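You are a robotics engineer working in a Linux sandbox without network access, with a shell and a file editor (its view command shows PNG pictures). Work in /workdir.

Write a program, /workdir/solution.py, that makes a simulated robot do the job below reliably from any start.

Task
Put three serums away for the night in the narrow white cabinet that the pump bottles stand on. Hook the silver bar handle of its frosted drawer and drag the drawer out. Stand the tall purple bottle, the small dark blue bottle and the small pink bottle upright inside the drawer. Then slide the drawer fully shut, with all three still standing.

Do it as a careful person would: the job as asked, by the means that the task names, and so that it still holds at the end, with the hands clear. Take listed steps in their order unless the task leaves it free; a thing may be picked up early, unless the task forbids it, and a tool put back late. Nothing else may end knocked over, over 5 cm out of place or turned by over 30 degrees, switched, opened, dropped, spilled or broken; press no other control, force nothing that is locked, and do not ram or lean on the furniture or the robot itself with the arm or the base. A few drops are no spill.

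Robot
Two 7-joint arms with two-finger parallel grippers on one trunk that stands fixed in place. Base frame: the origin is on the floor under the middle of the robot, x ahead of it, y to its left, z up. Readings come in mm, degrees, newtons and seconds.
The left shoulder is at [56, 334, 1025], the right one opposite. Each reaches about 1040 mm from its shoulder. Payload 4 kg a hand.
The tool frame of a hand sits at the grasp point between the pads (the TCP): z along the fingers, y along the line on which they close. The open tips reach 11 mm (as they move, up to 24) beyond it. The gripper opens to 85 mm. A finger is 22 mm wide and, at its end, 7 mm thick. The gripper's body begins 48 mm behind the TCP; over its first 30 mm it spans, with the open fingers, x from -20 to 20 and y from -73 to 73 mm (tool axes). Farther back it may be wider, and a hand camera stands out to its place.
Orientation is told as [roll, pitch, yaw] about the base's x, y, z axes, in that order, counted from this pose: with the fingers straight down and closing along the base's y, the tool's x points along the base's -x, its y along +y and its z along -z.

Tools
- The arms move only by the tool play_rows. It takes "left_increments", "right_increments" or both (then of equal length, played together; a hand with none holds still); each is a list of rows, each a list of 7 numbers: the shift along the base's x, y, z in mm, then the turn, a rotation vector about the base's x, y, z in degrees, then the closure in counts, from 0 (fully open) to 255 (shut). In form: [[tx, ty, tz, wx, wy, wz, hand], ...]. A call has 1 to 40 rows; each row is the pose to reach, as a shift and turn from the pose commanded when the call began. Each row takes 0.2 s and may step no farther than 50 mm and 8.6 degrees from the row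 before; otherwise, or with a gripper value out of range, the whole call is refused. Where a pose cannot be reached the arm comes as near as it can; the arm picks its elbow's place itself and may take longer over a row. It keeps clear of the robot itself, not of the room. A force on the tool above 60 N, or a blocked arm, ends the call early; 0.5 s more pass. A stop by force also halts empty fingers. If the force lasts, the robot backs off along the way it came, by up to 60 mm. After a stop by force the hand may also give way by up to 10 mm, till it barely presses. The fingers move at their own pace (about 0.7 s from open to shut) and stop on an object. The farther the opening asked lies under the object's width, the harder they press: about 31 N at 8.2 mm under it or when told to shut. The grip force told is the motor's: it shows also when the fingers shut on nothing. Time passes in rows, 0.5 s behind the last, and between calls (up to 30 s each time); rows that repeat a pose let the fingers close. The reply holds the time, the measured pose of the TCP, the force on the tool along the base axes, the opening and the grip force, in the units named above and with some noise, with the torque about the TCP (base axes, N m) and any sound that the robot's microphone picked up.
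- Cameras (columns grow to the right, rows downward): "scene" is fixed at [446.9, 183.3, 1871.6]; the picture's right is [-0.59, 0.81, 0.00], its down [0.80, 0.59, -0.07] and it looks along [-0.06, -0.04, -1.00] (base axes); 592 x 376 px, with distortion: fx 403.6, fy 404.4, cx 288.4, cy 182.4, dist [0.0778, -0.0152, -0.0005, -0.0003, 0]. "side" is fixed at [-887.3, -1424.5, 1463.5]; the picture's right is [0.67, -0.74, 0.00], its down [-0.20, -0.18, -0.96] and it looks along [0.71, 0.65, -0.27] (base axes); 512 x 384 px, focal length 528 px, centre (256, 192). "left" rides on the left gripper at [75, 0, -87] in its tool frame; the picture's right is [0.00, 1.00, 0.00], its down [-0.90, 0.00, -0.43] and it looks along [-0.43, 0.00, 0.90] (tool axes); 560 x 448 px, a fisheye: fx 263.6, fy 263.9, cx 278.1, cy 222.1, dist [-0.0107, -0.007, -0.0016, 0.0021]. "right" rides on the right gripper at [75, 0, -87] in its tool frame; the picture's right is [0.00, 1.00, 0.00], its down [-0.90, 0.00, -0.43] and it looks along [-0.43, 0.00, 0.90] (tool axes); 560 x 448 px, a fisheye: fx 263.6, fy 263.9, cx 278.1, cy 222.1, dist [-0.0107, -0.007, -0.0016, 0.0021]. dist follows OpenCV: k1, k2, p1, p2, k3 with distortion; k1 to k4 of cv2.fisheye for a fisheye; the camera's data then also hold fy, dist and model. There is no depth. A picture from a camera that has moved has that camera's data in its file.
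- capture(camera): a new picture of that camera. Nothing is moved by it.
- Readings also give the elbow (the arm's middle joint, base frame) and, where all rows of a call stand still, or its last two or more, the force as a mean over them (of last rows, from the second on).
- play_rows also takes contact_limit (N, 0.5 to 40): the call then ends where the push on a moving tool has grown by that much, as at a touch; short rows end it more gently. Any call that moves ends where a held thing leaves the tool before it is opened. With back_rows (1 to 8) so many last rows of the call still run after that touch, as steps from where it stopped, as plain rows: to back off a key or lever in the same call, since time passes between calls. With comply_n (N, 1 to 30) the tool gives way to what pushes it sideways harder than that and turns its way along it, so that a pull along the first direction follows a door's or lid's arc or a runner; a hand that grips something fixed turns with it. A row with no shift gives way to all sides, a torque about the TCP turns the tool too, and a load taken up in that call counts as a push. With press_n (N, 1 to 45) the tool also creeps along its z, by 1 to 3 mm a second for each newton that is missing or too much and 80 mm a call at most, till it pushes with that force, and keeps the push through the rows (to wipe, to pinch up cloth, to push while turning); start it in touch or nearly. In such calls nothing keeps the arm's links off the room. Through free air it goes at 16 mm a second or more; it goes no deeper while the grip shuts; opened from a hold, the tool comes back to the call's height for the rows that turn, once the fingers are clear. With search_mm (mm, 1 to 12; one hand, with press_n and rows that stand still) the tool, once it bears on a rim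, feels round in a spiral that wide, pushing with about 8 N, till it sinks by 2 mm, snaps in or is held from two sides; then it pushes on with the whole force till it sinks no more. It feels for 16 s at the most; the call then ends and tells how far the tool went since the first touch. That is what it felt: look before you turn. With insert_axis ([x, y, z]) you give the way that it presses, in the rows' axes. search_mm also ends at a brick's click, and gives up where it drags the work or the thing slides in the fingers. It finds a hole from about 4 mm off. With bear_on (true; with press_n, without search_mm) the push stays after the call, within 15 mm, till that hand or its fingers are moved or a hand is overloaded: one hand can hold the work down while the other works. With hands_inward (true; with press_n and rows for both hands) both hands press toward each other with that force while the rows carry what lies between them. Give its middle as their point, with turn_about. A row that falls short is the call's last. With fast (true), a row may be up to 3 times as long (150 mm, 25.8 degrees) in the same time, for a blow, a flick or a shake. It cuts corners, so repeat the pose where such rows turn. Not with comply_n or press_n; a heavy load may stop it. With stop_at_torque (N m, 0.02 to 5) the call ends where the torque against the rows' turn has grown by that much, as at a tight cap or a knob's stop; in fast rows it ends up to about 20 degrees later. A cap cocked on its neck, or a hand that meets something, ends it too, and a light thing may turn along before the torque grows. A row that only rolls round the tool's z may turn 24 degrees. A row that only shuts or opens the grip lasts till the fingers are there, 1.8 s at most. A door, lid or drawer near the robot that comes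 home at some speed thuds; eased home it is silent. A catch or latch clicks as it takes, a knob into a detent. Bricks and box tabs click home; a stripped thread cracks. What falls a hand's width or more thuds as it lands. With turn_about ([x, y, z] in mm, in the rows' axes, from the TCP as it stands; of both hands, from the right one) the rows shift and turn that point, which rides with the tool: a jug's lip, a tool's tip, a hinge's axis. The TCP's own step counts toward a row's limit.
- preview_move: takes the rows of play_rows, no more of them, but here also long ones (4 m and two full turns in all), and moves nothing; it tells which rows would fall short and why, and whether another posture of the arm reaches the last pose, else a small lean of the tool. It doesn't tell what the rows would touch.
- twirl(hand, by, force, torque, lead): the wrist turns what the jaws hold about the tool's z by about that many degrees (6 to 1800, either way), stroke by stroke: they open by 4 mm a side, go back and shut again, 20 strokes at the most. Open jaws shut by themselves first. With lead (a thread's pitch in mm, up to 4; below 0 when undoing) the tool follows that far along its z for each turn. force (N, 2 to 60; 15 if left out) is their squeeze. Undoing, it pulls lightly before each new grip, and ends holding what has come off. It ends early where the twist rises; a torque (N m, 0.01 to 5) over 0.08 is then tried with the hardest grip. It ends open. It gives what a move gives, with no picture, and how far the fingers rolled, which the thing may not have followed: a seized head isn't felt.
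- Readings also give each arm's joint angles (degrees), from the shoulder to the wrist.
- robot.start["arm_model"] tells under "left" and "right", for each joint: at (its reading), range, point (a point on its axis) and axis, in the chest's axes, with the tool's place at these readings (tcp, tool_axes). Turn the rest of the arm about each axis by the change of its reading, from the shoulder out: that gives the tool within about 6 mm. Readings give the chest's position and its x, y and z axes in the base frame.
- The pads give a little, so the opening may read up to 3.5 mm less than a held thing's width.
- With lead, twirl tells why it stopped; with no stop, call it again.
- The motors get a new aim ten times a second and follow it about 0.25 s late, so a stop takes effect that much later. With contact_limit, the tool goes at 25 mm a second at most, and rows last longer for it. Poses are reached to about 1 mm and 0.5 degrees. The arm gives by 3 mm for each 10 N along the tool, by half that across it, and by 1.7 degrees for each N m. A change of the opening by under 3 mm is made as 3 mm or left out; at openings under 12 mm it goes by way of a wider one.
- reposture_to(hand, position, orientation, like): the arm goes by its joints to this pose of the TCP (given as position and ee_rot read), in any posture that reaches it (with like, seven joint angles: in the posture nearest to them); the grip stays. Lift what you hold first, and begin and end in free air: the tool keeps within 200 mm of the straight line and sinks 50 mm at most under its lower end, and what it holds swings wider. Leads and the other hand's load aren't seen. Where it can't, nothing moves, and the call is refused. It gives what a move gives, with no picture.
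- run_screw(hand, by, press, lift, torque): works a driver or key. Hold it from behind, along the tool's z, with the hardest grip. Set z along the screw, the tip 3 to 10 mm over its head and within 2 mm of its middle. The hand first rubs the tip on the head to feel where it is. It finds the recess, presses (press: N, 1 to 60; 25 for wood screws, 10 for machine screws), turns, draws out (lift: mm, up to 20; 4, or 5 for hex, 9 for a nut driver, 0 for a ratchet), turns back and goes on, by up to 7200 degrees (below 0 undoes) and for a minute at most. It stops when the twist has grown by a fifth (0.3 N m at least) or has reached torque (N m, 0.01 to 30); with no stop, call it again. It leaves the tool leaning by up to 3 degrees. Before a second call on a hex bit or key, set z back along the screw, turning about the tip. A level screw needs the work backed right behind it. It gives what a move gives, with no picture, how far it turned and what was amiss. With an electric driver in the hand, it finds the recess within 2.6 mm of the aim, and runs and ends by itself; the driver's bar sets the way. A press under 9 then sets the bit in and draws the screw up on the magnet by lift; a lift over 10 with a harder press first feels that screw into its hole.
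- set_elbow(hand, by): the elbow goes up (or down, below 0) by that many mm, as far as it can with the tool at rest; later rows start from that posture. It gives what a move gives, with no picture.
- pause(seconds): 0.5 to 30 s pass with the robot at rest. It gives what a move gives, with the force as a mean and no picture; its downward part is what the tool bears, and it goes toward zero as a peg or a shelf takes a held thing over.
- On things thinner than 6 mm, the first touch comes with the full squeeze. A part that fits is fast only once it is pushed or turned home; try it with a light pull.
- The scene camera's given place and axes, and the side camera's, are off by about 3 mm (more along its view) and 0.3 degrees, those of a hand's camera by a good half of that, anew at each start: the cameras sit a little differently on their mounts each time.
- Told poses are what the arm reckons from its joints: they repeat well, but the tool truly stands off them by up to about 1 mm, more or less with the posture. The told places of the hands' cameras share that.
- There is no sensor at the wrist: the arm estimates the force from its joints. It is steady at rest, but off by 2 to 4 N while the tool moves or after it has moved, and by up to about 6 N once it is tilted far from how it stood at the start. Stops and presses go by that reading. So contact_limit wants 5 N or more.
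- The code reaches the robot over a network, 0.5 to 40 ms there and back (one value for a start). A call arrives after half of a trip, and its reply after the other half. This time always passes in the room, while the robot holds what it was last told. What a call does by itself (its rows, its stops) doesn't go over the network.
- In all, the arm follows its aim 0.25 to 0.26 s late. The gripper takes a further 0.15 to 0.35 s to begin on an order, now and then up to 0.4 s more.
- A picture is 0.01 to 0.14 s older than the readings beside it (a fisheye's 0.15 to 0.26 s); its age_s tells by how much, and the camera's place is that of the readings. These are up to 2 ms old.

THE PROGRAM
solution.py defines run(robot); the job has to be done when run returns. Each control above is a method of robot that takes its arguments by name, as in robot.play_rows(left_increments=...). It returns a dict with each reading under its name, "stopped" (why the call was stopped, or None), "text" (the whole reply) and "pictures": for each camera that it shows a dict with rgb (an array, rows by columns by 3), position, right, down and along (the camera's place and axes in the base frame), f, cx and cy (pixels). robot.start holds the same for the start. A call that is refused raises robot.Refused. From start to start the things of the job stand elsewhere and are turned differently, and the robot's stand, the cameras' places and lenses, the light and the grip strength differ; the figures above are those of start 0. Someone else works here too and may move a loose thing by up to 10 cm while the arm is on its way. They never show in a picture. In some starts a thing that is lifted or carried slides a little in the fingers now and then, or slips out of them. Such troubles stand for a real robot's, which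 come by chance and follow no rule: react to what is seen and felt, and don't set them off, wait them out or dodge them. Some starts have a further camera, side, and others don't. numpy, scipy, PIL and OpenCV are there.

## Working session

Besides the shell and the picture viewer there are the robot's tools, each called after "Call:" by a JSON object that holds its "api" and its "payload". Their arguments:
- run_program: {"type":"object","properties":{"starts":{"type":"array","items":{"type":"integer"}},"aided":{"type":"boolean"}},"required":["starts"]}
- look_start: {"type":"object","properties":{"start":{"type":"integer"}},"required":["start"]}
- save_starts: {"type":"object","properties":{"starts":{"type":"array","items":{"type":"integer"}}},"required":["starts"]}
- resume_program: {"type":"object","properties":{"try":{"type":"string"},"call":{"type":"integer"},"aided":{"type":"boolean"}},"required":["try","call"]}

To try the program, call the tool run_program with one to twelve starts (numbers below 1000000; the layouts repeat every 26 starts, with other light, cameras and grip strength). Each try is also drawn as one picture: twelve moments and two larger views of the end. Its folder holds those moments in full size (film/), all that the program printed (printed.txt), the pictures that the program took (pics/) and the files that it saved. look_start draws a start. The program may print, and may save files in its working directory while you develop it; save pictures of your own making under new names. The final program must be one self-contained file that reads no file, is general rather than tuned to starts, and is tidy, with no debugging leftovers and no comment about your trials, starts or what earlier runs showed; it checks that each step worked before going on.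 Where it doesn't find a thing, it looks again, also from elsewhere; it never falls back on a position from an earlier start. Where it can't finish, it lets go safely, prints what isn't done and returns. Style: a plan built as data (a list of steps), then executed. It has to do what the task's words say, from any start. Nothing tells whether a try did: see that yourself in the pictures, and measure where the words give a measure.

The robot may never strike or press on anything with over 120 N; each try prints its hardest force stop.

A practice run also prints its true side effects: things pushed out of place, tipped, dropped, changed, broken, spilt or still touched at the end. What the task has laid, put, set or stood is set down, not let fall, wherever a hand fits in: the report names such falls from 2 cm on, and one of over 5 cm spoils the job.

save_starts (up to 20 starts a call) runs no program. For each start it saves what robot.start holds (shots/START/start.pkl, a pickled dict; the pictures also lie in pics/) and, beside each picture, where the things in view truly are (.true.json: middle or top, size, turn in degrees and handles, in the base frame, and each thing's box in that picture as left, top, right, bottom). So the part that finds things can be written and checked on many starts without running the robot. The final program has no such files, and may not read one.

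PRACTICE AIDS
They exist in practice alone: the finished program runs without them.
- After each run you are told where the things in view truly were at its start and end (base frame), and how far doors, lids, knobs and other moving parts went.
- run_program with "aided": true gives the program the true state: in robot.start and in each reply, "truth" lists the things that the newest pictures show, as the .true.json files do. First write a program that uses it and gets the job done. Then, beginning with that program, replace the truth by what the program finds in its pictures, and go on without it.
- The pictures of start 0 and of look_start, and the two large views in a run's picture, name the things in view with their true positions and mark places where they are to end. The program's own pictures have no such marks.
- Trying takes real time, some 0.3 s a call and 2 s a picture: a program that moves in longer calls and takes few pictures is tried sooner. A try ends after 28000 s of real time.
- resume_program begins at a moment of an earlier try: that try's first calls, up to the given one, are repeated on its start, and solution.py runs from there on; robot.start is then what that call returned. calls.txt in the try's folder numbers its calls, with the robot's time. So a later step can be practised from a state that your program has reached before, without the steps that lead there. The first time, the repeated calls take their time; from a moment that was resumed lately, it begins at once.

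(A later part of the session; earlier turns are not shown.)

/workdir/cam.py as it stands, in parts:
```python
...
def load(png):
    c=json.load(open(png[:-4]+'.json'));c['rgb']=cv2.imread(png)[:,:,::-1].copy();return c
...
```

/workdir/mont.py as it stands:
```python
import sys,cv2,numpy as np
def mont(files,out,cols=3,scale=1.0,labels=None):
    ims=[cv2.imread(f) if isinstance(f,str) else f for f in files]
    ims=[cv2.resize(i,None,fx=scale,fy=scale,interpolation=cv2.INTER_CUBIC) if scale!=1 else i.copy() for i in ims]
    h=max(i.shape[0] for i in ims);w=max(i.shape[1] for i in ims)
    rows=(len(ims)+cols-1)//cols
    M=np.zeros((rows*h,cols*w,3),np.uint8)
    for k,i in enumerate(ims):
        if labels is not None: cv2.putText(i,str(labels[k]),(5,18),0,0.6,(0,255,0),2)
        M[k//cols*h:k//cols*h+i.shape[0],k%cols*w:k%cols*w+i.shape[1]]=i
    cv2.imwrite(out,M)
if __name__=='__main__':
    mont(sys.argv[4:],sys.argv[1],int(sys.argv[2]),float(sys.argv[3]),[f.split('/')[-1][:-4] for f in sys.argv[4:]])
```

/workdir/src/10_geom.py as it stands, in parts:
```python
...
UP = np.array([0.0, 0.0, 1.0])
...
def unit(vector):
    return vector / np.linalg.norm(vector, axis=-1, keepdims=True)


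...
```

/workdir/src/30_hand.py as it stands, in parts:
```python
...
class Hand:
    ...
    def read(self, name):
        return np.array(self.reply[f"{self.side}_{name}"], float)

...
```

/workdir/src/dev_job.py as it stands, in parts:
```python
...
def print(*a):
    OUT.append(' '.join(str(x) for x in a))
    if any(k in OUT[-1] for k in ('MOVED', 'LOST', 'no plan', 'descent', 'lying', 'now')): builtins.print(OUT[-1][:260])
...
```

Call:
{"api": "run_program", "payload": {"starts": [2,3,4,5,6,7,8,9,10,11,14,15], "aided": true}}

```text
start 2: the program ran to its end; ended at 178 s after 121 calls; force stops 0; side effects: none; picture: runs/012_start2/film.png
truly, at the start (base frame, mm): serum cabinet drawer middle [935.0, 137.0, 647.0], slid to 0.0 (shut 0.0, open 330.0); serum bottle middle [757.0, 166.0, 982.0], turned -163.0 degrees; serum bottle middle [803.0, 88.0, 955.0], turned -135.0 degrees; serum bottle middle [950.0, -32.0, 958.0], turned -81.0 degrees; serum bottle cap middle [757.0, 166.0, 1051.0], turned -163.0 degrees
truly, at the end (base frame, mm): serum cabinet drawer middle [935.0, 137.0, 647.0], slid to -0.0 (shut 0.0, open 330.0); serum bottle middle [928.0, 9.0, 685.0], turned 149.0 degrees; serum bottle middle [955.0, 78.0, 658.0], turned -145.0 degrees; serum bottle middle [884.0, 55.0, 661.0], turned -128.0 degrees; serum bottle cap middle [928.0, 9.0, 754.0], turned 149.0 degrees; serum bottle middle [842.0, 182.0, 959.0], turned -55.0 degrees; hydra serum box middle [958.0, 202.0, 693.0], turned -47.0 degrees; calm serum box middle [1001.0, 160.0, 693.0], turned -43.0 degrees; daily toner box middle [1042.0, 116.0, 693.0], turned -46.0 degrees; firming serum box middle [915.0, 243.0, 693.0], turned -42.0 degrees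; serum bottle middle [930.0, 164.0, 966.0], turned -41.0 degrees; serum bottle middle [991.0, 99.0, 986.0], turned -42.0 degrees; serum bottle middle [901.0, 211.0, 965.0], turned -57.0 degrees; serum bottle middle [839.0, 261.0, 963.0], turned -53.0 degrees
truly, parts that move: serum cabinet drawer slides from 0 (shut) to 330 (open) mm: 0 at the start, 0 to 320.7 on the way, -0 at the end; backrest release lever turns from 0 (shut) to 25 (open) degrees: -0 at the start, -0 to -0 on the way, -0 at the end

start 3: the program ran to its end; ended at 180 s after 121 calls; force stops 0; side effects: none; picture: runs/012_start3/film.png
truly, at the start (base frame, mm): serum cabinet drawer middle [900.0, 172.0, 647.0], slid to 0.0 (shut 0.0, open 330.0); serum bottle middle [876.0, -18.0, 982.0], turned -150.0 degrees; serum bottle middle [866.0, 131.0, 955.0], turned -135.0 degrees; serum bottle middle [752.0, 163.0, 958.0], turned 79.0 degrees
truly, at the end (base frame, mm): serum cabinet drawer middle [900.0, 172.0, 647.0], slid to -0.0 (shut 0.0, open 330.0); serum bottle middle [893.0, 45.0, 685.0], turned 171.0 degrees; serum bottle middle [919.0, 115.0, 658.0], turned 158.0 degrees; serum bottle middle [850.0, 90.0, 661.0], turned 32.0 degrees; serum bottle cap middle [893.0, 45.0, 754.0], turned 171.0 degrees; serum bottle cap middle [919.0, 115.0, 703.0], turned 158.0 degrees; hydra serum box middle [922.0, 238.0, 693.0], turned -47.0 degrees; calm serum box middle [965.0, 195.0, 693.0], turned -43.0 degrees; daily toner box middle [1007.0, 151.0, 693.0], turned -46.0 degrees; firming serum box middle [880.0, 279.0, 693.0], turned -42.0 degrees; serum bottle middle [905.0, 225.0, 959.0], turned -55.0 degrees
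truly, parts that move: serum cabinet drawer slides from 0 (shut) to 330 (open) mm: 0 at the start, 0 to 320.6 on the way, -0 at the end; backrest release lever turns from 0 (shut) to 25 (open) degrees: -0 at the start, -0 to -0 on the way, -0 at the end

start 4: the program ran to its end; ended at 176 s after 121 calls; force stops 0; side effects: none; picture: runs/012_start4/film.png
truly, at the start (base frame, mm): serum cabinet drawer middle [900.0, 172.0, 647.0], slid to 0.0 (shut 0.0, open 330.0); serum bottle middle [738.0, 205.0, 982.0], turned 66.0 degrees; serum bottle middle [836.0, 100.0, 955.0], turned -135.0 degrees; serum bottle middle [868.0, 41.0, 958.0], turned 128.0 degrees; serum bottle cap middle [738.0, 205.0, 1051.0], turned 66.0 degrees; serum bottle cap middle [836.0, 100.0, 1000.0], turned -135.0 degrees
truly, at the end (base frame, mm): serum cabinet drawer middle [900.0, 172.0, 647.0], slid to -0.0 (shut 0.0, open 330.0); serum bottle middle [893.0, 44.0, 685.0], turned 16.0 degrees; serum bottle middle [918.0, 113.0, 658.0], turned -132.0 degrees; serum bottle middle [850.0, 89.0, 661.0], turned 87.0 degrees; serum bottle cap middle [893.0, 44.0, 754.0], turned 16.0 degrees; serum bottle cap middle [918.0, 113.0, 703.0], turned -132.0 degrees; serum bottle middle [875.0, 194.0, 959.0], turned -55.0 degrees; hydra serum box middle [922.0, 237.0, 693.0], turned -48.0 degrees; calm serum box middle [965.0, 195.0, 693.0], turned -43.0 degrees; firming serum box middle [880.0, 279.0, 693.0], turned -42.0 degrees; daily toner box middle [1007.0, 151.0, 693.0], turned -46.0 degrees; serum bottle middle [962.0, 176.0, 966.0], turned -41.0 degrees; serum bottle middle [870.0, 274.0, 963.0], turned -53.0 degrees; serum bottle middle [933.0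, 223.0, 965.0], turned -57.0 degrees
truly, parts that move: serum cabinet drawer slides from 0 (shut) to 330 (open) mm: 0 at the start, 0 to 320.5 on the way, -0 at the end; backrest release lever turns from 0 (shut) to 25 (open) degrees: -0 at the start, -0 to -0 on the way, -0 at the end

start 5: the program ran to its end; ended at 176 s after 121 calls; force stops 0; side effects: none; picture: runs/012_start5/film.png
truly, at the start (base frame, mm): serum cabinet drawer middle [829.0, 172.0, 647.0], slid to 0.0 (shut 0.0, open 330.0); serum bottle middle [807.0, 60.0, 982.0], turned -175.0 degrees; serum bottle middle [718.0, 54.0, 955.0], turned -135.0 degrees; serum bottle middle [701.0, 197.0, 958.0], turned -39.0 degrees; serum bottle cap middle [754.0, 228.0, 1016.0], turned -53.0 degrees; serum bottle cap middle [718.0, 54.0, 1000.0], turned -135.0 degrees; serum bottle middle [754.0, 228.0, 963.0], turned -53.0 degrees; serum bottle middle [757.0, 148.0, 959.0], turned -55.0 degrees; serum bottle cap middle [807.0, 60.0, 1051.0], turned -175.0 degrees
truly, at the end (base frame, mm): serum cabinet drawer middle [829.0, 172.0, 647.0], slid to -0.0 (shut 0.0, open 330.0); serum bottle middle [823.0, 44.0, 685.0], turned 96.0 degrees; serum bottle middle [849.0, 114.0, 658.0], turned -141.0 degrees; serum bottle middle [779.0, 91.0, 661.0], turned -136.0 degrees; serum bottle cap middle [823.0, 44.0, 754.0], turned 96.0 degrees; serum bottle cap middle [849.0, 114.0, 703.0], turned -141.0 degrees; serum bottle middle [757.0, 148.0, 959.0], turned -55.0 degrees; serum bottle middle [845.0, 130.0, 966.0], turned -41.0 degrees; serum bottle middle [754.0, 228.0, 963.0], turned -53.0 degrees; serum bottle middle [816.0, 177.0, 965.0], turned -57.0 degrees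; hydra serum box middle [852.0, 238.0, 693.0], turned -47.0 degrees; calm serum box middle [895.0, 195.0, 693.0], turned -43.0 degrees; daily toner box middle [936.0, 151.0, 693.0], turned -46.0 degrees; firming serum box middle [809.0, 279.0, 693.0], turned -42.0 degrees; serum bottle middle [906.0, 66.0, 986.0], turned -42.0 degrees; serum bottle cap middle [754.0, 228.0, 1016.0], turned -53.0 degrees
truly, parts that move: serum cabinet drawer slides from 0 (shut) to 330 (open) mm: 0 at the start, 0 to 321.1 on the way, -0 at the end; backrest release lever turns from 0 (shut) to 25 (open) degrees: -0 at the start, -0 to -0 on the way, -0 at the end

start 6: the program ran to its end; ended at 176 s after 121 calls; force stops 0; side effects: none; picture: runs/012_start6/film.png
truly, at the start (base frame, mm): serum cabinet drawer middle [900.0, 172.0, 647.0], slid to 0.0 (shut 0.0, open 330.0); serum bottle middle [846.0, 3.0, 982.0], turned -114.0 degrees; serum bottle middle [864.0, 129.0, 955.0], turned -135.0 degrees; serum bottle middle [938.0, 2.0, 958.0], turned 106.0 degrees
truly, at the end (base frame, mm): serum cabinet drawer middle [900.0, 172.0, 647.0], slid to -0.0 (shut 0.0, open 330.0); serum bottle middle [893.0, 44.0, 685.0], turned -156.0 degrees; serum bottle middle [918.0, 115.0, 658.0], turned -150.0 degrees; serum bottle middle [850.0, 90.0, 661.0], turned 58.0 degrees; serum bottle cap middle [893.0, 44.0, 754.0], turned -156.0 degrees; serum bottle cap middle [918.0, 115.0, 703.0], turned -150.0 degrees; hydra serum box middle [922.0, 238.0, 693.0], turned -47.0 degrees; calm serum box middle [965.0, 195.0, 693.0], turned -43.0 degrees; daily toner box middle [1007.0, 151.0, 693.0], turned -46.0 degrees; firming serum box middle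 [880.0, 279.0, 693.0], turned -42.0 degrees; serum bottle middle [903.0, 223.0, 959.0], turned -55.0 degrees
truly, parts that move: serum cabinet drawer slides from 0 (shut) to 330 (open) mm: 0 at the start, 0 to 320.1 on the way, -0 at the end; backrest release lever turns from 0 (shut) to 25 (open) degrees: -0 at the start, -0 to -0 on the way, -0 at the end

start 7: the program ran to its end; ended at 177 s after 121 calls; force stops 0; side effects: none; picture: runs/012_start7/film.png
truly, at the start (base frame, mm): serum cabinet drawer middle [865.0, 207.0, 647.0], slid to 0.0 (shut 0.0, open 330.0); serum bottle middle [652.0, 212.0, 982.0], turned -71.0 degrees; serum bottle middle [729.0, 162.0, 955.0], turned -135.0 degrees; serum bottle middle [815.0, 131.0, 958.0], turned 55.0 degrees; serum bottle cap middle [652.0, 212.0, 1051.0], turned -71.0 degrees; serum bottle cap middle [729.0, 162.0, 1000.0], turned -135.0 degrees
truly, at the end (base frame, mm): serum cabinet drawer middle [865.0, 207.0, 647.0], slid to 0.0 (shut 0.0, open 330.0); serum bottle middle [857.0, 80.0, 685.0], turned -121.0 degrees; serum bottle middle [876.0, 155.0, 658.0], turned -150.0 degrees; serum bottle middle [808.0, 132.0, 661.0], turned 13.0 degrees; serum bottle cap middle [857.0, 80.0, 754.0], turned -121.0 degrees; serum bottle cap middle [876.0, 155.0, 703.0], turned -150.0 degrees; serum bottle middle [768.0, 256.0, 959.0], turned -55.0 degrees; hydra serum box middle [887.0, 273.0, 693.0], turned -47.0 degrees; calm serum box middle [930.0, 230.0, 693.0], turned -43.0 degrees; firming serum box middle [844.0, 314.0, 693.0], turned -42.0 degrees; daily toner box middle [972.0, 187.0, 693.0], turned -46.0 degrees; serum bottle middle [856.0, 238.0, 966.0],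 turned -41.0 degrees; serum bottle middle [917.0, 173.0, 986.0], turned -42.0 degrees; serum bottle middle [827.0, 285.0, 965.0], turned -57.0 degrees; serum bottle middle [764.0, 336.0, 963.0], turned -53.0 degrees
truly, parts that move: serum cabinet drawer slides from 0 (shut) to 330 (open) mm: 0 at the start, 0 to 319.6 on the way, 0 at the end; backrest release lever turns from 0 (shut) to 25 (open) degrees: -0 at the start, -0 to -0 on the way, -0 at the end

start 8: the program ran to its end; ended at 178 s after 121 calls; force stops 0; side effects: none; picture: runs/012_start8/film.png
truly, at the start (base frame, mm): serum cabinet drawer middle [900.0, 172.0, 647.0], slid to 0.0 (shut 0.0, open 330.0); serum bottle middle [866.0, 57.0, 982.0], turned -38.0 degrees; serum bottle middle [860.0, 125.0, 955.0], turned -135.0 degrees; serum bottle middle [786.0, 217.0, 958.0], turned -15.0 degrees
truly, at the end (base frame, mm): serum cabinet drawer middle [900.0, 172.0, 647.0], slid to 0.0 (shut 0.0, open 330.0); serum bottle middle [894.0, 45.0, 685.0], turned -116.0 degrees; serum bottle middle [921.0, 113.0, 658.0], turned -177.0 degrees; serum bottle middle [851.0, 90.0, 661.0], turned -74.0 degrees; serum bottle cap middle [894.0, 45.0, 754.0], turned -116.0 degrees; hydra serum box middle [922.0, 238.0, 693.0], turned -47.0 degrees; calm serum box middle [965.0, 195.0, 693.0], turned -43.0 degrees; daily toner box middle [1007.0, 151.0, 693.0], turned -46.0 degrees; firming serum box middle [880.0, 279.0, 693.0], turned -42.0 degrees; serum bottle middle [899.0, 219.0, 959.0], turned -55.0 degrees
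truly, parts that move: serum cabinet drawer slides from 0 (shut) to 330 (open) mm: 0 at the start, 0 to 319.9 on the way, 0 at the end; backrest release lever turns from 0 (shut) to 25 (open) degrees: -0 at the start, -0 to -0 on the way, -0 at the end

start 9: the program crashed; ended at 119 s after 76 calls; force stops 0; side effects: serum cabinet drawer is still touched; picture: runs/012_start9/film.png
truly, at the start (base frame, mm): serum cabinet drawer middle [900.0, 172.0, 647.0], slid to 0.0 (shut 0.0, open 330.0); serum bottle middle [817.0, 174.0, 982.0], turned 109.0 degrees; serum bottle middle [853.0, 118.0, 955.0], turned -135.0 degrees; serum bottle middle [863.0, -16.0, 958.0], turned -125.0 degrees; serum bottle cap middle [817.0, 174.0, 1051.0], turned 109.0 degrees; serum bottle cap middle [853.0, 118.0, 1000.0], turned -135.0 degrees
truly, at the end (base frame, mm): serum cabinet drawer middle [673.0, -55.0, 647.0], slid to 321.0 (shut 0.0, open 330.0); serum bottle middle [667.0, -183.0, 685.0], turned 80.0 degrees; serum cabinet drawer inside top [704.0, -25.0, 603.0], turned -45.0 degrees; serum bottle middle [695.0, -116.0, 658.0], turned -142.0 degrees; serum bottle middle [863.0, -16.0, 958.0], turned -125.0 degrees; serum bottle cap middle [695.0, -116.0, 703.0], turned -142.0 degrees; serum bottle cap middle [667.0, -183.0, 754.0], turned 80.0 degrees; hydra serum box middle [695.0, 11.0, 693.0], turned -47.0 degrees; calm serum box middle [738.0, -32.0, 693.0], turned -43.0 degrees; firming serum box middle [653.0, 52.0, 693.0], turned -42.0 degrees; daily toner box middle [780.0, -76.0, 693.0], turned -46.0 degrees; hydra serum box middle [755.0, 69.0, 693.0], turned -47.0 degrees; calm serum box middle [798.0, 28.0, 693.0],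 turned -48.0 degrees; firming serum box middle [714.0, 113.0, 693.0], turned -45.0 degrees; daily toner box middle [840.0, -13.0, 693.0], turned -47.0 degrees; backrest release lever middle [778.0, -526.0, 608.0], turned to -0.0 degrees (shut 0.0, open 25.0)
truly, parts that move: serum cabinet drawer slides from 0 (shut) to 330 (open) mm: 0 at the start, 0 to 321 on the way, 321 at the end; backrest release lever turns from 0 (shut) to 25 (open) degrees: -0 at the start, -0 to -0 on the way, -0 at the end
  LOST 3 None [-151.5  -52.5  719.2] {'name': 'serum bottle', 'centre': [695.0, -115.0, 658.0], 'size': [30.0, 30.0, 109.0], 'yaw': -141.0, 'tilt': 1, 'foot_top_z': [603.0, 712.0]}
Traceback (most recent call last):
  File "solution.py", line 406, in run
    job(robot, log)
    ~~~^^^^^^^^^^^^
  File "solution.py", line 487, in job
    robot.pause(seconds=2); cap('scene', 'lost'); L.grip(m.opening); L.go(shifted(L.pose, 80 * UP - 60 * heading(L.pose))); cap('left', 'lost'); print('  now', known[n].t)
                                                                     ~~~~^^^^^^^^^^^^^^^^^^^^^^^^^^^^^^^^^^^^^^^^^^^^^^^^^
  File "solution.py", line 271, in go
    raise Trouble(f"the {self.side} hand did not get to its place: "
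<run_path>.Trouble: the left hand did not get to its place: out of reach

start 10: the program ran to its end; ended at 180 s after 121 calls; force stops 0; side effects: none; picture: runs/012_start10/film.png
truly, at the start (base frame, mm): serum cabinet drawer middle [900.0, 172.0, 647.0], slid to 0.0 (shut 0.0, open 330.0); serum bottle middle [724.0, 205.0, 982.0], turned 88.0 degrees; serum bottle middle [777.0, 114.0, 955.0], turned -135.0 degrees; serum bottle middle [901.0, 106.0, 958.0], turned 173.0 degrees; serum bottle cap middle [724.0, 205.0, 1051.0], turned 88.0 degrees
truly, at the end (base frame, mm): serum cabinet drawer middle [900.0, 172.0, 647.0], slid to 0.0 (shut 0.0, open 330.0); serum bottle middle [893.0, 44.0, 685.0], turned 38.0 degrees; serum bottle middle [919.0, 113.0, 658.0], turned -147.0 degrees; serum bottle middle [849.0, 90.0, 661.0], turned 101.0 degrees; serum bottle cap middle [893.0, 44.0, 754.0], turned 38.0 degrees; serum bottle cap middle [919.0, 113.0, 703.0], turned -147.0 degrees; serum bottle middle [816.0, 208.0, 959.0], turned -55.0 degrees; hydra serum box middle [922.0, 238.0, 693.0], turned -47.0 degrees; calm serum box middle [965.0, 195.0, 693.0], turned -43.0 degrees; firming serum box middle [880.0, 279.0, 693.0], turned -42.0 degrees; daily toner box middle [1007.0, 151.0, 693.0], turned -46.0 degrees; serum bottle middle [904.0, 190.0, 966.0], turned -41.0 degrees; serum bottle middle [875.0, 237.0, 965.0], turned -57.0 degrees; serum bottle middle [965.0, 125.0, 986.0], turned -42.0 degrees; serum bottle middle [813.0, 287.0, 963.0], turned -53.0 degrees
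truly, parts that move: serum cabinet drawer slides from 0 (shut) to 330 (open) mm: 0 at the start, 0 to 319.9 on the way, 0 at the end; backrest release lever turns from 0 (shut) to 25 (open) degrees: -0 at the start, -0 to -0 on the way, -0 at the end

start 11: the program ran to its end; ended at 179 s after 121 calls; force stops 0; side effects: none; picture: runs/012_start11/film.png
truly, at the start (base frame, mm): serum cabinet drawer middle [935.0, 207.0, 647.0], slid to 0.0 (shut 0.0, open 330.0); serum bottle middle [768.0, 238.0, 982.0], turned 114.0 degrees; serum bottle middle [818.0, 83.0, 955.0], turned -135.0 degrees; serum bottle middle [877.0, 118.0, 958.0], turned 144.0 degrees; serum bottle cap middle [768.0, 238.0, 1051.0], turned 114.0 degrees; serum bottle cap middle [818.0, 83.0, 1000.0], turned -135.0 degrees
truly, at the end (base frame, mm): serum cabinet drawer middle [935.0, 207.0, 647.0], slid to 0.0 (shut 0.0, open 330.0); serum bottle middle [927.0, 78.0, 685.0], turned 60.0 degrees; serum bottle middle [955.0, 148.0, 658.0], turned -165.0 degrees; serum bottle middle [885.0, 124.0, 661.0], turned 49.0 degrees; serum bottle cap middle [927.0, 78.0, 754.0], turned 60.0 degrees; serum bottle cap middle [955.0, 148.0, 703.0], turned -165.0 degrees; serum bottle middle [857.0, 177.0, 959.0], turned -55.0 degrees; serum bottle middle [945.0, 159.0, 966.0], turned -41.0 degrees; serum bottle middle [853.0, 256.0, 963.0], turned -53.0 degrees; serum bottle middle [915.0, 205.0, 965.0], turned -57.0 degrees; hydra serum box middle [958.0, 273.0, 693.0], turned -47.0 degrees; calm serum box middle [1001.0, 230.0, 693.0], turned -43.0 degrees; serum bottle middle [1005.0, 95.0, 986.0], turned -42.0 degrees; daily toner box middle [1042.0, 187.0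, 693.0], turned -46.0 degrees; firming serum box middle [915.0, 314.0, 693.0], turned -42.0 degrees; serum bottle cap middle [853.0, 256.0, 1016.0], turned -53.0 degrees
truly, parts that move: serum cabinet drawer slides from 0 (shut) to 330 (open) mm: 0 at the start, 0 to 320.5 on the way, 0 at the end; backrest release lever turns from 0 (shut) to 25 (open) degrees: -0 at the start, -0 to -0 on the way, -0 at the end

start 14: the program ran to its end; ended at 182 s after 122 calls; force stops 0; side effects: none; picture: runs/012_start14/film.png
truly, at the start (base frame, mm): serum cabinet drawer middle [900.0, 172.0, 647.0], slid to 0.0 (shut 0.0, open 330.0); serum bottle middle [880.0, 84.0, 982.0], turned 86.0 degrees; serum bottle middle [790.0, 55.0, 955.0], turned -135.0 degrees; serum bottle middle [882.0, -47.0, 958.0], turned -91.0 degrees
truly, at the end (base frame, mm): serum cabinet drawer middle [900.0, 172.0, 647.0], slid to -0.0 (shut 0.0, open 330.0); serum bottle middle [921.0, 129.0, 685.0], turned 34.0 degrees; serum bottle middle [893.0, 58.0, 658.0], turned -169.0 degrees; serum bottle middle [850.0, 91.0, 661.0], turned -127.0 degrees; serum bottle cap middle [921.0, 129.0, 754.0], turned 34.0 degrees; serum bottle middle [829.0, 149.0, 959.0], turned -55.0 degrees; serum bottle middle [917.0, 131.0, 966.0], turned -41.0 degrees; serum bottle middle [825.0, 229.0, 963.0], turned -53.0 degrees; serum bottle middle [887.0, 178.0, 965.0], turned -57.0 degrees; hydra serum box middle [922.0, 238.0, 693.0], turned -47.0 degrees; calm serum box middle [965.0, 195.0, 693.0], turned -43.0 degrees; firming serum box middle [880.0, 279.0, 693.0], turned -42.0 degrees; daily toner box middle [1007.0, 151.0, 693.0], turned -46.0 degrees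; serum bottle middle [978.0, 67.0, 986.0], turned -42.0 degrees; serum bottle cap middle [825.0, 229.0, 1016.0], turned -53.0 degrees; serum bottle middle [939.0, 208.0, 986.0], turned -53.0 degrees
truly, parts that move: serum cabinet drawer slides from 0 (shut) to 330 (open) mm: 0 at the start, 0 to 321.3 on the way, -0 at the end; backrest release lever turns from 0 (shut) to 25 (open) degrees: -0 at the start, -0 to -0 on the way, -0 at the end

start 15: the program ran to its end; ended at 176 s after 121 calls; force stops 0; side effects: none; picture: runs/012_start15/film.png
truly, at the start (base frame, mm): serum cabinet drawer middle [900.0, 101.0, 647.0], slid to 0.0 (shut 0.0, open 330.0); serum bottle middle [682.0, 106.0, 982.0], turned 128.0 degrees; serum bottle middle [863.0, 57.0, 955.0], turned -135.0 degrees; serum bottle middle [963.0, -49.0, 958.0], turned 27.0 degrees; serum bottle cap middle [682.0, 106.0, 1051.0], turned 128.0 degrees
truly, at the end (base frame, mm): serum cabinet drawer middle [900.0, 101.0, 647.0], slid to -0.0 (shut 0.0, open 330.0); serum bottle middle [892.0, -23.0, 685.0], turned 83.0 degrees; serum bottle middle [912.0, 48.0, 658.0], turned -137.0 degrees; serum bottle middle [851.0, 19.0, 661.0], turned -15.0 degrees; serum bottle cap middle [892.0, -23.0, 754.0], turned 84.0 degrees; serum bottle cap middle [912.0, 48.0, 703.0], turned -137.0 degrees; hydra serum box middle [922.0, 167.0, 693.0], turned -48.0 degrees; calm serum box middle [965.0, 124.0, 693.0], turned -43.0 degrees; firming serum box middle [880.0, 208.0, 693.0], turned -42.0 degrees; daily toner box middle [1007.0, 80.0, 693.0], turned -46.0 degrees; serum bottle middle [902.0, 151.0, 959.0], turned -55.0 degrees
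truly, parts that move: serum cabinet drawer slides from 0 (shut) to 330 (open) mm: 0 at the start, 0 to 321.3 on the way, -0 at the end; backrest release lever turns from 0 (shut) to 25 (open) degrees: -0 at the start, -0 to -0 on the way, -0 at the end
```

```bash
cd /workdir; cat runs/012_start9/out.txt; python3 - <<'E'
import pickle,numpy as np
np.set_printoptions(precision=0,suppress=True,linewidth=200)
log=pickle.load(open('runs/012_start9/log.pkl','rb'))
for r in log[1:]:
    if 'left' in r['pictures']: print(r['tag'],r['pose'][0],r['q'])
E
for s in 2 3 4 5 6 7 8 10 11 14 15; do echo "== $s"; grep -v -e '^pulled' -e '^shut' runs/012_start$s/out.txt | grep -e ' w' | grep -v down | cut -c1-120; done
```

```text
pulled True [-320.3   -0.3   -0.1] [-0.5 -0.5 -0.2] 11.5 [ 3.  -0.7  4.1] [-36.3  80.3 -46.6 124.4 -12.1 -33.7  -2.7]
purple [140.7  60.1 900. ] gap 18 yaw -77 pitch 35 lift [ 0.  0. 45.] place [103.4 -80.3 717.4]
  w 34.8 | w34.8 d[  6. -32.] t0 | w34.8 d[  6. -32.] t0 | w34.8 d[  5. -32.] t0 | w34.8 d[  6. -32.] t0
  down False [ 0.2 -0.3  0.1] [0.1 0.3 2.1]  | w34.8 d[  6. -32.] t0 q [ 24.3  71.7 -11.6  77.7  52.6 -24.6 -20.4]
dark blue [126.6  -4.9 900. ] gap 17 yaw -60 pitch 35 lift [ 0.  0. 45.] place [168.6 -50.3 675.4]
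  w 29.5 | w29.5 d[  5. -18.] t0 | w27.6 d[  5. -61.] t1 | w27.6 d[  5. -61.] t1 | w27.6 d[  6. -61.] t1
  LOST 3 None [-151.5  -52.5  719.2] {'name': 'serum bottle', 'centre': [695.0, -115.0, 658.0], 'size': [30.0, 30.0, 109.0], 'yaw': -141.0, 'tilt': 1, 'foot_top_z': [603.0, 712.0]}
home [ 119.  373. 1200.] [ -91.   45. -111.  110.   56.   26.  -17.]
L2 [  50.  150. 1190.] [-38.  29. -76.  88.  56.  35. -35.]
look purple [ 122.  143. 1130.] [-42.  50. -84.  82.  57.  36. -10.]
hover purple [ 140.   64. 1121.] [-29.  54. -77.  69.  59.  38.  -8.]
around purple [ 140.   65. 1014.] [-30.  58. -68.  79.  68.  24. -17.]
gripped purple [ 140.   65. 1014.] [-30.  58. -68.  79.  68.  24. -17.]
carry0 purple [ 140.   65. 1034.] [-29.  57. -69.  78.  66.  26. -16.]
carry1 purple [ 140.   65. 1059.] [-30.  56. -72.  76.  64.  29. -14.]
carry2 purple [-217.  -80. 1059.] [  1.  60. -76.  70.  65.  34. -10.]
carry3 purple [-217.  -81.  753.] [ 23.  68. -14.  79.  56. -22. -23.]
down purple [-217.  -81.  718.] [ 24.  72. -12.  78.  53. -25. -20.]
open purple [-217.  -81.  717.] [ 24.  72. -12.  78.  53. -25. -20.]
up purple [-216.  -80.  828.] [ 19.  61. -21.  81.  66. -14. -32.]
check purple [-218.   10.  900.] [ 17.  45. -17. 100.  59. -21. -28.]
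look dark blue [  85.   68. 1070.] [  30.   30.   24.   89.  119.  -13. -126.]
hover dark blue [ 124.   -1. 1061.] [  31.   42.   32.   72.  123.  -22. -138.]
around dark blue [125.  -0. 972.] [  19.   45.    8.   78.  114.   -5. -118.]
gripped dark blue [125.  -0. 972.] [  19.   45.    8.   78.  114.   -5. -118.]
carry0 dark blue [124.  -0. 993.] [  22.   44.   14.   77.  115.  -10. -121.]
carry1 dark blue [ 124.   -1. 1016.] [  27.   43.   23.   76.  117.  -15. -128.]
carry2 dark blue [-151.  -50. 1018.] [  54.   38.   27.   86.  118.   -8. -133.]
carry3 dark blue [-152.  -53.  719.] [  25.   71.  -22.   88.  156.   38. -145.]
== 2
  w 35.6 | w35.6 d[  6. -33.] t1 | w35.6 d[  6. -33.] t1 | w35.6 d[  6. -32.] t1 | w35.6 d[  6. -33.] t0
  w 29.5 | w29.5 d[  5. -18.] t0 | w29.5 d[  5. -18.] t0 | w29.5 d[  6. -19.] t0 | w29.5 d[  5. -18.] t0
  w 29.5 | w29.5 d[  4. -22.] t0 | w29.5 d[  5. -21.] t0 | w29.5 d[  5. -22.] t0 | w29.5 d[  4. -22.] t0
== 3
  w 35.1 | w35.1 d[  5. -33.] t0 | w35.1 d[  6. -33.] t0 | w35.1 d[  5. -33.] t0 | w35.1 d[  5. -33.] t0
  w 29.6 | w29.6 d[  6. -18.] t0 | w29.6 d[  5. -17.] t0 | w29.6 d[  5. -18.] t1 | w29.6 d[  5. -18.] t0
  w 29.6 | w29.6 d[  6. -22.] t0 | w29.6 d[  6. -22.] t0 | w29.6 d[  6. -22.] t0 | w29.6 d[  6. -22.] t0
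== 4
  w 35.7 | w35.3 d[  5. -33.] t0 | w35.3 d[  5. -32.] t0 | w35.3 d[  5. -33.] t0 | w35.3 d[  5. -33.] t0
  w 28.9 | w28.9 d[  5. -18.] t0 | w28.9 d[  5. -18.] t1 | w28.9 d[  5. -18.] t0 | w28.9 d[  4. -19.] t0
  w 29.6 | w29.6 d[  6. -21.] t0 | w29.6 d[  5. -21.] t0 | w29.6 d[  6. -21.] t1 | w29.6 d[  6. -21.] t0
== 5
  w 35.2 | w35.2 d[  5. -33.] t0 | w35.2 d[  6. -33.] t1 | w35.2 d[  5. -33.] t0 | w35.2 d[  5. -33.] t0
  w 29.6 | w29.6 d[  5. -19.] t0 | w29.6 d[  6. -18.] t0 | w29.6 d[  6. -18.] t1 | w29.6 d[  5. -18.] t0
  w 29.6 | w29.6 d[  5. -20.] t0 | w29.6 d[  5. -21.] t0 | w29.6 d[  5. -21.] t0 | w29.6 d[  5. -21.] t0
== 6
  w 35.5 | w35.5 d[  6. -32.] t1 | w35.5 d[  5. -32.] t1 | w35.3 d[  5. -33.] t1 | w35.3 d[  6. -33.] t1
  w 29.5 | w29.5 d[  5. -39.] t0 | w29.5 d[  5. -40.] t1 | w29.5 d[  5. -39.] t0 | w29.5 d[  3. -42.] t3
  w 29.5 | w29.5 d[  5. -21.] t1 | w29.5 d[  5. -21.] t0 | w29.5 d[  6. -21.] t0 | w29.5 d[  5. -21.] t0
== 7
  w 35.6 | w35.6 d[  5. -32.] t0 | w35.6 d[  4. -37.] t0 | w35.6 d[  4. -37.] t0 | w35.6 d[  4. -37.] t0
  w 29.7 | w29.7 d[  5. -18.] t0 | w29.7 d[  6. -19.] t0 | w29.7 d[  5. -18.] t0 | w29.7 d[  5. -19.] t0
  w 29.2 | w29.2 d[  5. -23.] t0 | w29.2 d[  4. -23.] t0 | w29.2 d[  4. -23.] t0 | w28.8 d[  4. -24.] t0
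== 8
  w 35.5 | w35.5 d[  6. -32.] t1 | w35.5 d[  6. -32.] t1 | w35.5 d[  6. -32.] t1 | w35.5 d[  6. -32.] t1
  w 29.5 | w29.5 d[  6. -18.] t0 | w29.5 d[  5. -17.] t1 | w29.5 d[  5. -17.] t0 | w29.5 d[  5. -18.] t0
  w 29.5 | w29.5 d[  5. -22.] t0 | w29.5 d[  5. -22.] t1 | w29.5 d[  5. -22.] t0 | w29.5 d[  5. -22.] t0
== 10
  w 35.1 | w35.1 d[  5. -32.] t0 | w35.1 d[  5. -33.] t0 | w34.8 d[  5. -32.] t1 | w34.8 d[  5. -33.] t1
  w 29.6 | w29.6 d[  5. -19.] t1 | w29.6 d[  5. -18.] t0 | w29.6 d[  4. -18.] t1 | w29.6 d[  4. -19.] t0
  w 29.3 | w29.3 d[  5. -22.] t0 | w29.3 d[  5. -22.] t0 | w29.3 d[  5. -22.] t0 | w29.3 d[  5. -22.] t0
== 11
  w 35.6 | w35.6 d[  5. -32.] t0 | w35.6 d[  5. -32.] t0 | w35.6 d[  6. -33.] t0 | w35.6 d[  5. -33.] t0
  w 28.8 | w28.8 d[  5. -19.] t1 | w28.8 d[  5. -18.] t1 | w28.8 d[  5. -19.] t0 | w28.8 d[  5. -19.] t0
  w 29.6 | w29.6 d[  5. -20.] t0 | w29.6 d[  5. -20.] t0 | w29.6 d[  5. -20.] t0 | w29.6 d[  6. -21.] t0
== 14
  w 29.6 | w29.6 d[  5. -18.] t0 | w29.6 d[  6. -18.] t1 | w29.2 d[  5. -18.] t1 | w29.2 d[  5. -18.] t1
  w 35.5 | w35.5 d[  6. -31.] t1 | w35.1 d[  6. -31.] t1 | w35.1 d[  7. -31.] t0 | w35.1 d[  7. -31.] t0
  w 29.6 | w29.6 d[  5. -22.] t0 | w29.6 d[  5. -22.] t0 | w29.6 d[  5. -21.] t0 | w29.6 d[  5. -22.] t0
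== 15
  w 35.6 | w35.6 d[  4. -32.] t0 | w35.6 d[  5. -32.] t0 | w35.6 d[  4. -34.] t1 | w35.6 d[  3. -34.] t1
  w 29.6 | w29.6 d[  5. -17.] t0 | w28.3 d[  5. -56.] t0 | w28.3 d[  5. -56.] t1 | w28.3 d[  6. -56.] t1
  w 29.2 | w29.2 d[  6. -21.] t0 | w29.2 d[  6. -21.] t0 | w29.2 d[  6. -20.] t0 | w28.9 d[  6. -25.] t1
```

```bash
cd /workdir; python3 - <<'E'
import pickle,numpy as np,glob,cv2
from mont import mont
for d in sorted(glob.glob('runs/01[12]_start*')):
    log=pickle.load(open(d+'/log.pkl','rb'))
    seen={}
    for r in log:
        for t in r['truth']:
            if 'bottle' in t['name'] and 'cap' not in t['name'] and int(t['size'][2]) not in (164,109,116):
                seen.setdefault((t['name'],t['size'][2],t['yaw']),set()).add(tuple(t['centre']))
    bad={k:v for k,v in seen.items() if len(v)>1}
    print(d,len(seen),bad)
ims=[];lab=[]
for s,n,tags in ((9,'dark blue',('gripped','carry0','carry1','carry2','carry3')),(6,'dark blue',('gripped','carry0','carry1','carry2','carry3')),(7,'purple',('gripped','carry0','carry1','carry2','carry3'))):
    log=pickle.load(open(f'runs/012_start{s}/log.pkl','rb'))
    for t in tags:
        r=[r for r in log if r['tag']==t+' '+n][0];ims.append(r['pictures']['left']['rgb'][130:400,170:390,::-1].copy());lab.append(f'{s} {t}')
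mont(ims,'tmp/m.png',5,1.6,lab)
E
```

```text
runs/011_start0 12 {}
runs/011_start1 10 {}
runs/012_start10 11 {}
runs/012_start11 10 {}
runs/012_start14 11 {}
runs/012_start15 9 {}
runs/012_start2 10 {}
runs/012_start3 9 {}
runs/012_start4 9 {}
runs/012_start5 11 {}
runs/012_start6 9 {}
runs/012_start7 10 {}
runs/012_start8 9 {}
runs/012_start9 9 {}
```

View /workdir/tmp/m.png

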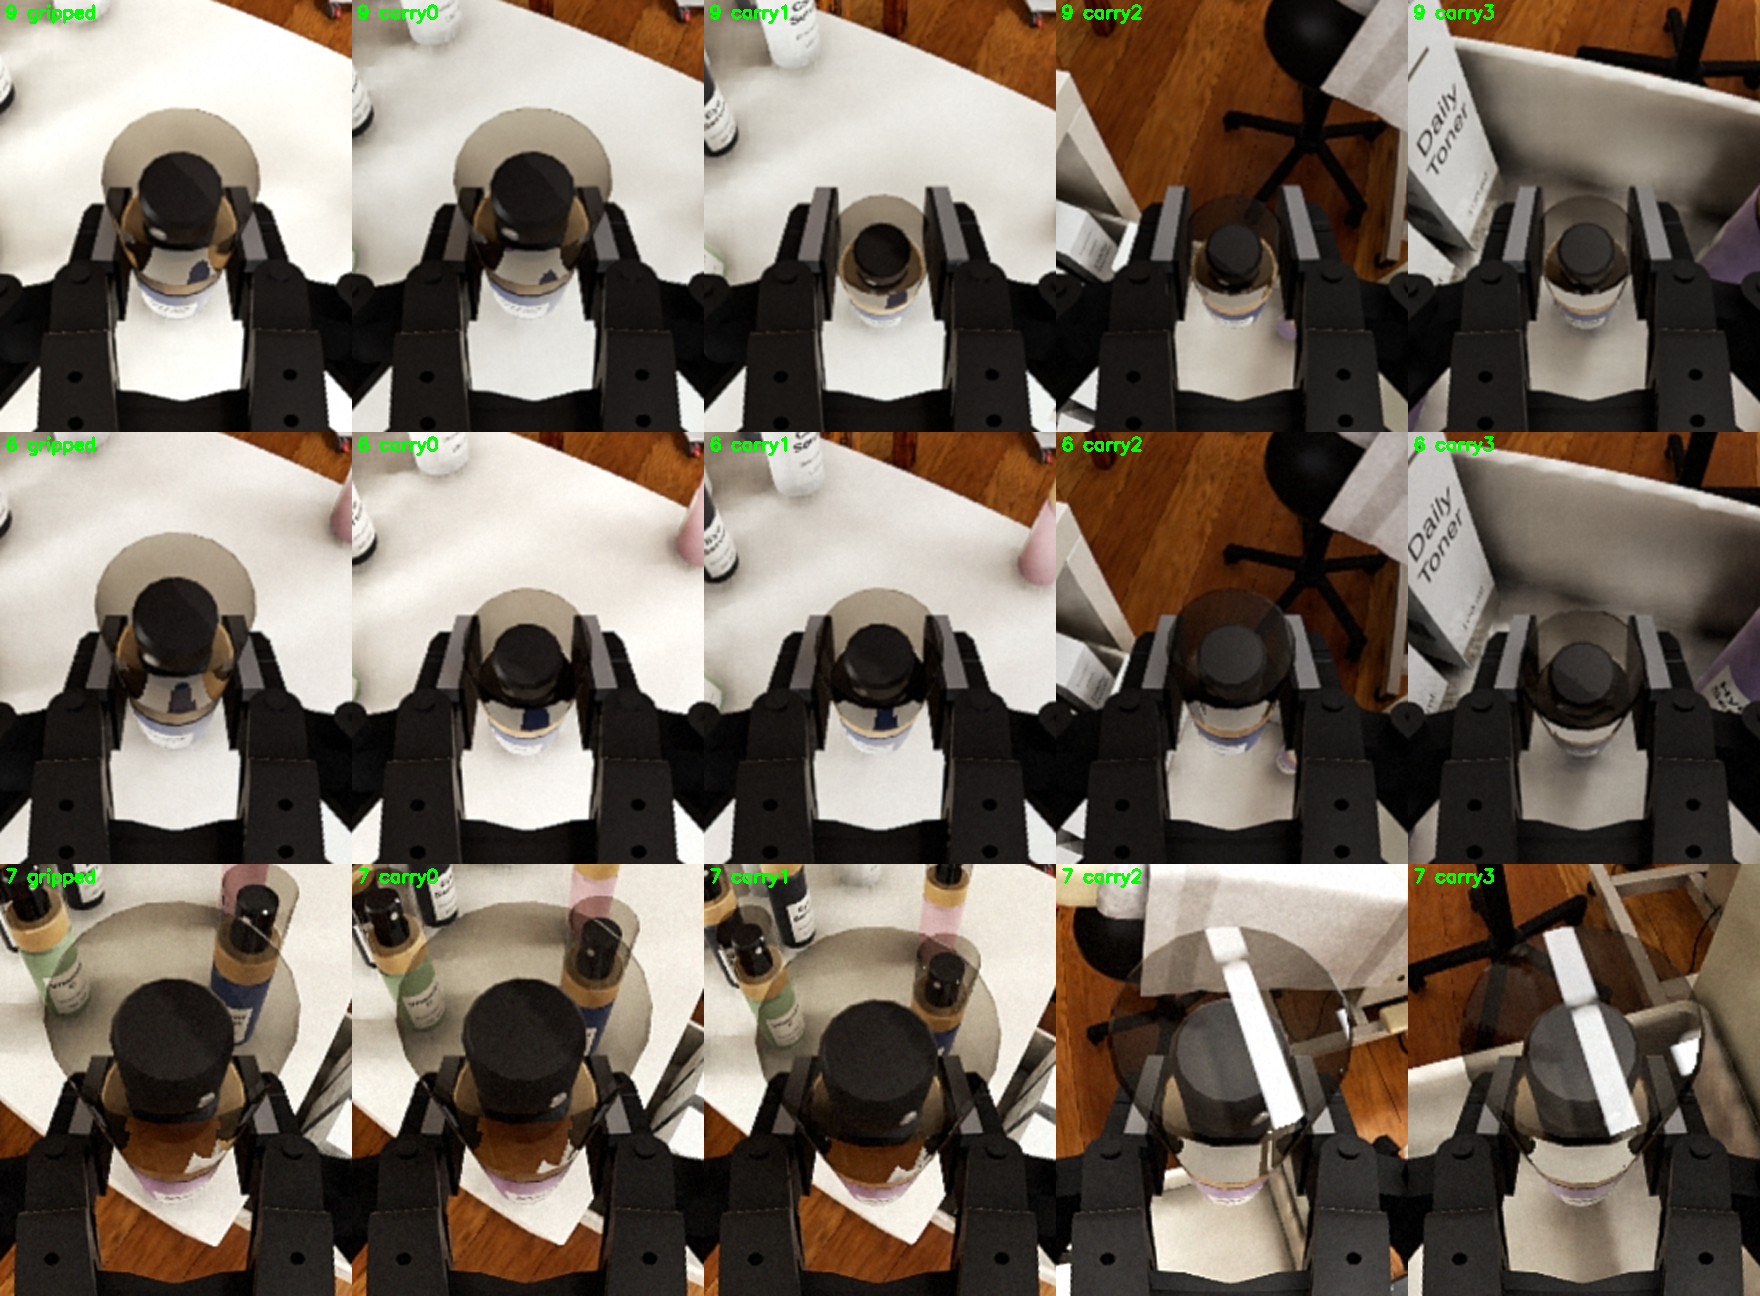

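```bash
cd /workdir; cat > src/40_view.py <<'E'


# ---------------------------------------------------------------- pictures

class View:
    """A picture with its camera, in the base frame."""

    def __init__(self, picture):
        self.rgb = np.asarray(picture["rgb"], np.float32)
        self.position = np.array(picture["position"], float)
        self.axes = np.array([picture["right"], picture["down"], picture["along"]], float)
        self.focal = np.array([picture["f"], picture.get("fy", picture["f"])])
        self.centre = np.array([picture["cx"], picture["cy"]])
        self.lens = np.r_[picture.get("dist", []), np.zeros(5)]
        self.fisheye = picture.get("model") == "fisheye"

    def project(self, points):
        x, y, z = np.moveaxis((points - self.position) @ self.axes.T, -1, 0)
        k = self.lens
        if self.fisheye:
            radius = np.hypot(x, y) + 1e-9
            angle = np.arctan2(radius, z)
            scale = angle * np.polyval([k[3], k[2], k[1], k[0], 1], np.minimum(angle ** 2, 2)) / radius
            flat = np.stack([x * scale, y * scale], -1)
        else:
            x, y = x / np.maximum(z, 1), y / np.maximum(z, 1)
            square = np.minimum(x * x + y * y, 2)
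            scale = np.polyval([k[4], k[1], k[0], 1], square)
            flat = np.stack([x * scale + 2 * k[2] * x * y + k[3] * (square + 2 * x * x),
                             y * scale + 2 * k[3] * x * y + k[2] * (square + 2 * y * y)], -1)
        return self.centre + self.focal * flat


def sample(image, pixels):
    """The image's values at pixels; zero outside."""
    flat = pixels.reshape(-1, 2).astype(np.float32)
    grid = np.resize(flat, (len(flat) // 1000 + 1, 1000, 2))
    values = cv2.remap(image, grid, None, cv2.INTER_LINEAR)
    return values.reshape(grid.size // 2, -1)[:len(flat)].reshape(pixels.shape[:-1] + image.shape[2:])
E
cat > data.py <<'E'
import pickle,glob,numpy as np
KIND={164:'purple',109:'dark blue',116:'pink'}
def logs(pat):
    out=[]
    for p in pat.split():
        out+=sorted(glob.glob(f'runs/{p}/log.pkl'),key=lambda f:int(f.split('start')[1].split('/')[0]))
    for f in out: yield f.split('/')[1],pickle.load(open(f,'rb'))
def bar(log): return np.array([t for t in log[0]['truth'] if 'handles' in t][0]['handles'][0])
def bottles(log,upto=None):
    L=[]
    for r in log[:upto]:
        for t in r.get('truth',[]):
            if 'bottle' in t['name'] and 'cap' not in t['name'] and t['foot_top_z'][0]==900:
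                if not any(np.hypot(*(np.array(t['centre'][:2])-u['centre'][:2]))<10 for u in L): L.append(t)
    return L
E
cat > tmp/c1.py <<'E'
import sys;sys.path.insert(0,'.')
exec(open('src/10_geom.py').read()+open('src/40_view.py').read())
from data import *
from mont import mont
# strips: unrolled view of target bottles in R2 view, many starts
ims=[]
for name,log in logs('009_start* 010_start*'):
    r=[r for r in log if r['tag']=='R2'][0];v=View(r['pictures']['right'])
    row=[]
    for key in (164,109,116,118,130):
        t=[t for t in bottles(log) if t['size'][2]==key]
        if not t: row.append(np.zeros((200,50,3),np.float32));continue
        t=t[0];f=np.r_[t['centre'][:2],900];to=unit((v.position-f)*[1,1,0]);u=np.cross(UP,to);R=t['size'][0]/2
        s=np.arange(-25,25.)+.5;h=np.arange(190,-10,-1.)
        P=f+h[:,None,None]*UP+s[None,:,None]*u+np.sqrt(np.maximum(R*R-s*s,0))[None,:,None]*to
        row.append(sample(v.rgb,v.project(P)))
    ims.append(np.hstack(row+[np.zeros((200,6,3))])[:,:,::-1].astype(np.uint8))
mont(ims,'tmp/m.png',6,1.2)
E
python3 tmp/c1.py
```

```text
(no output)
```

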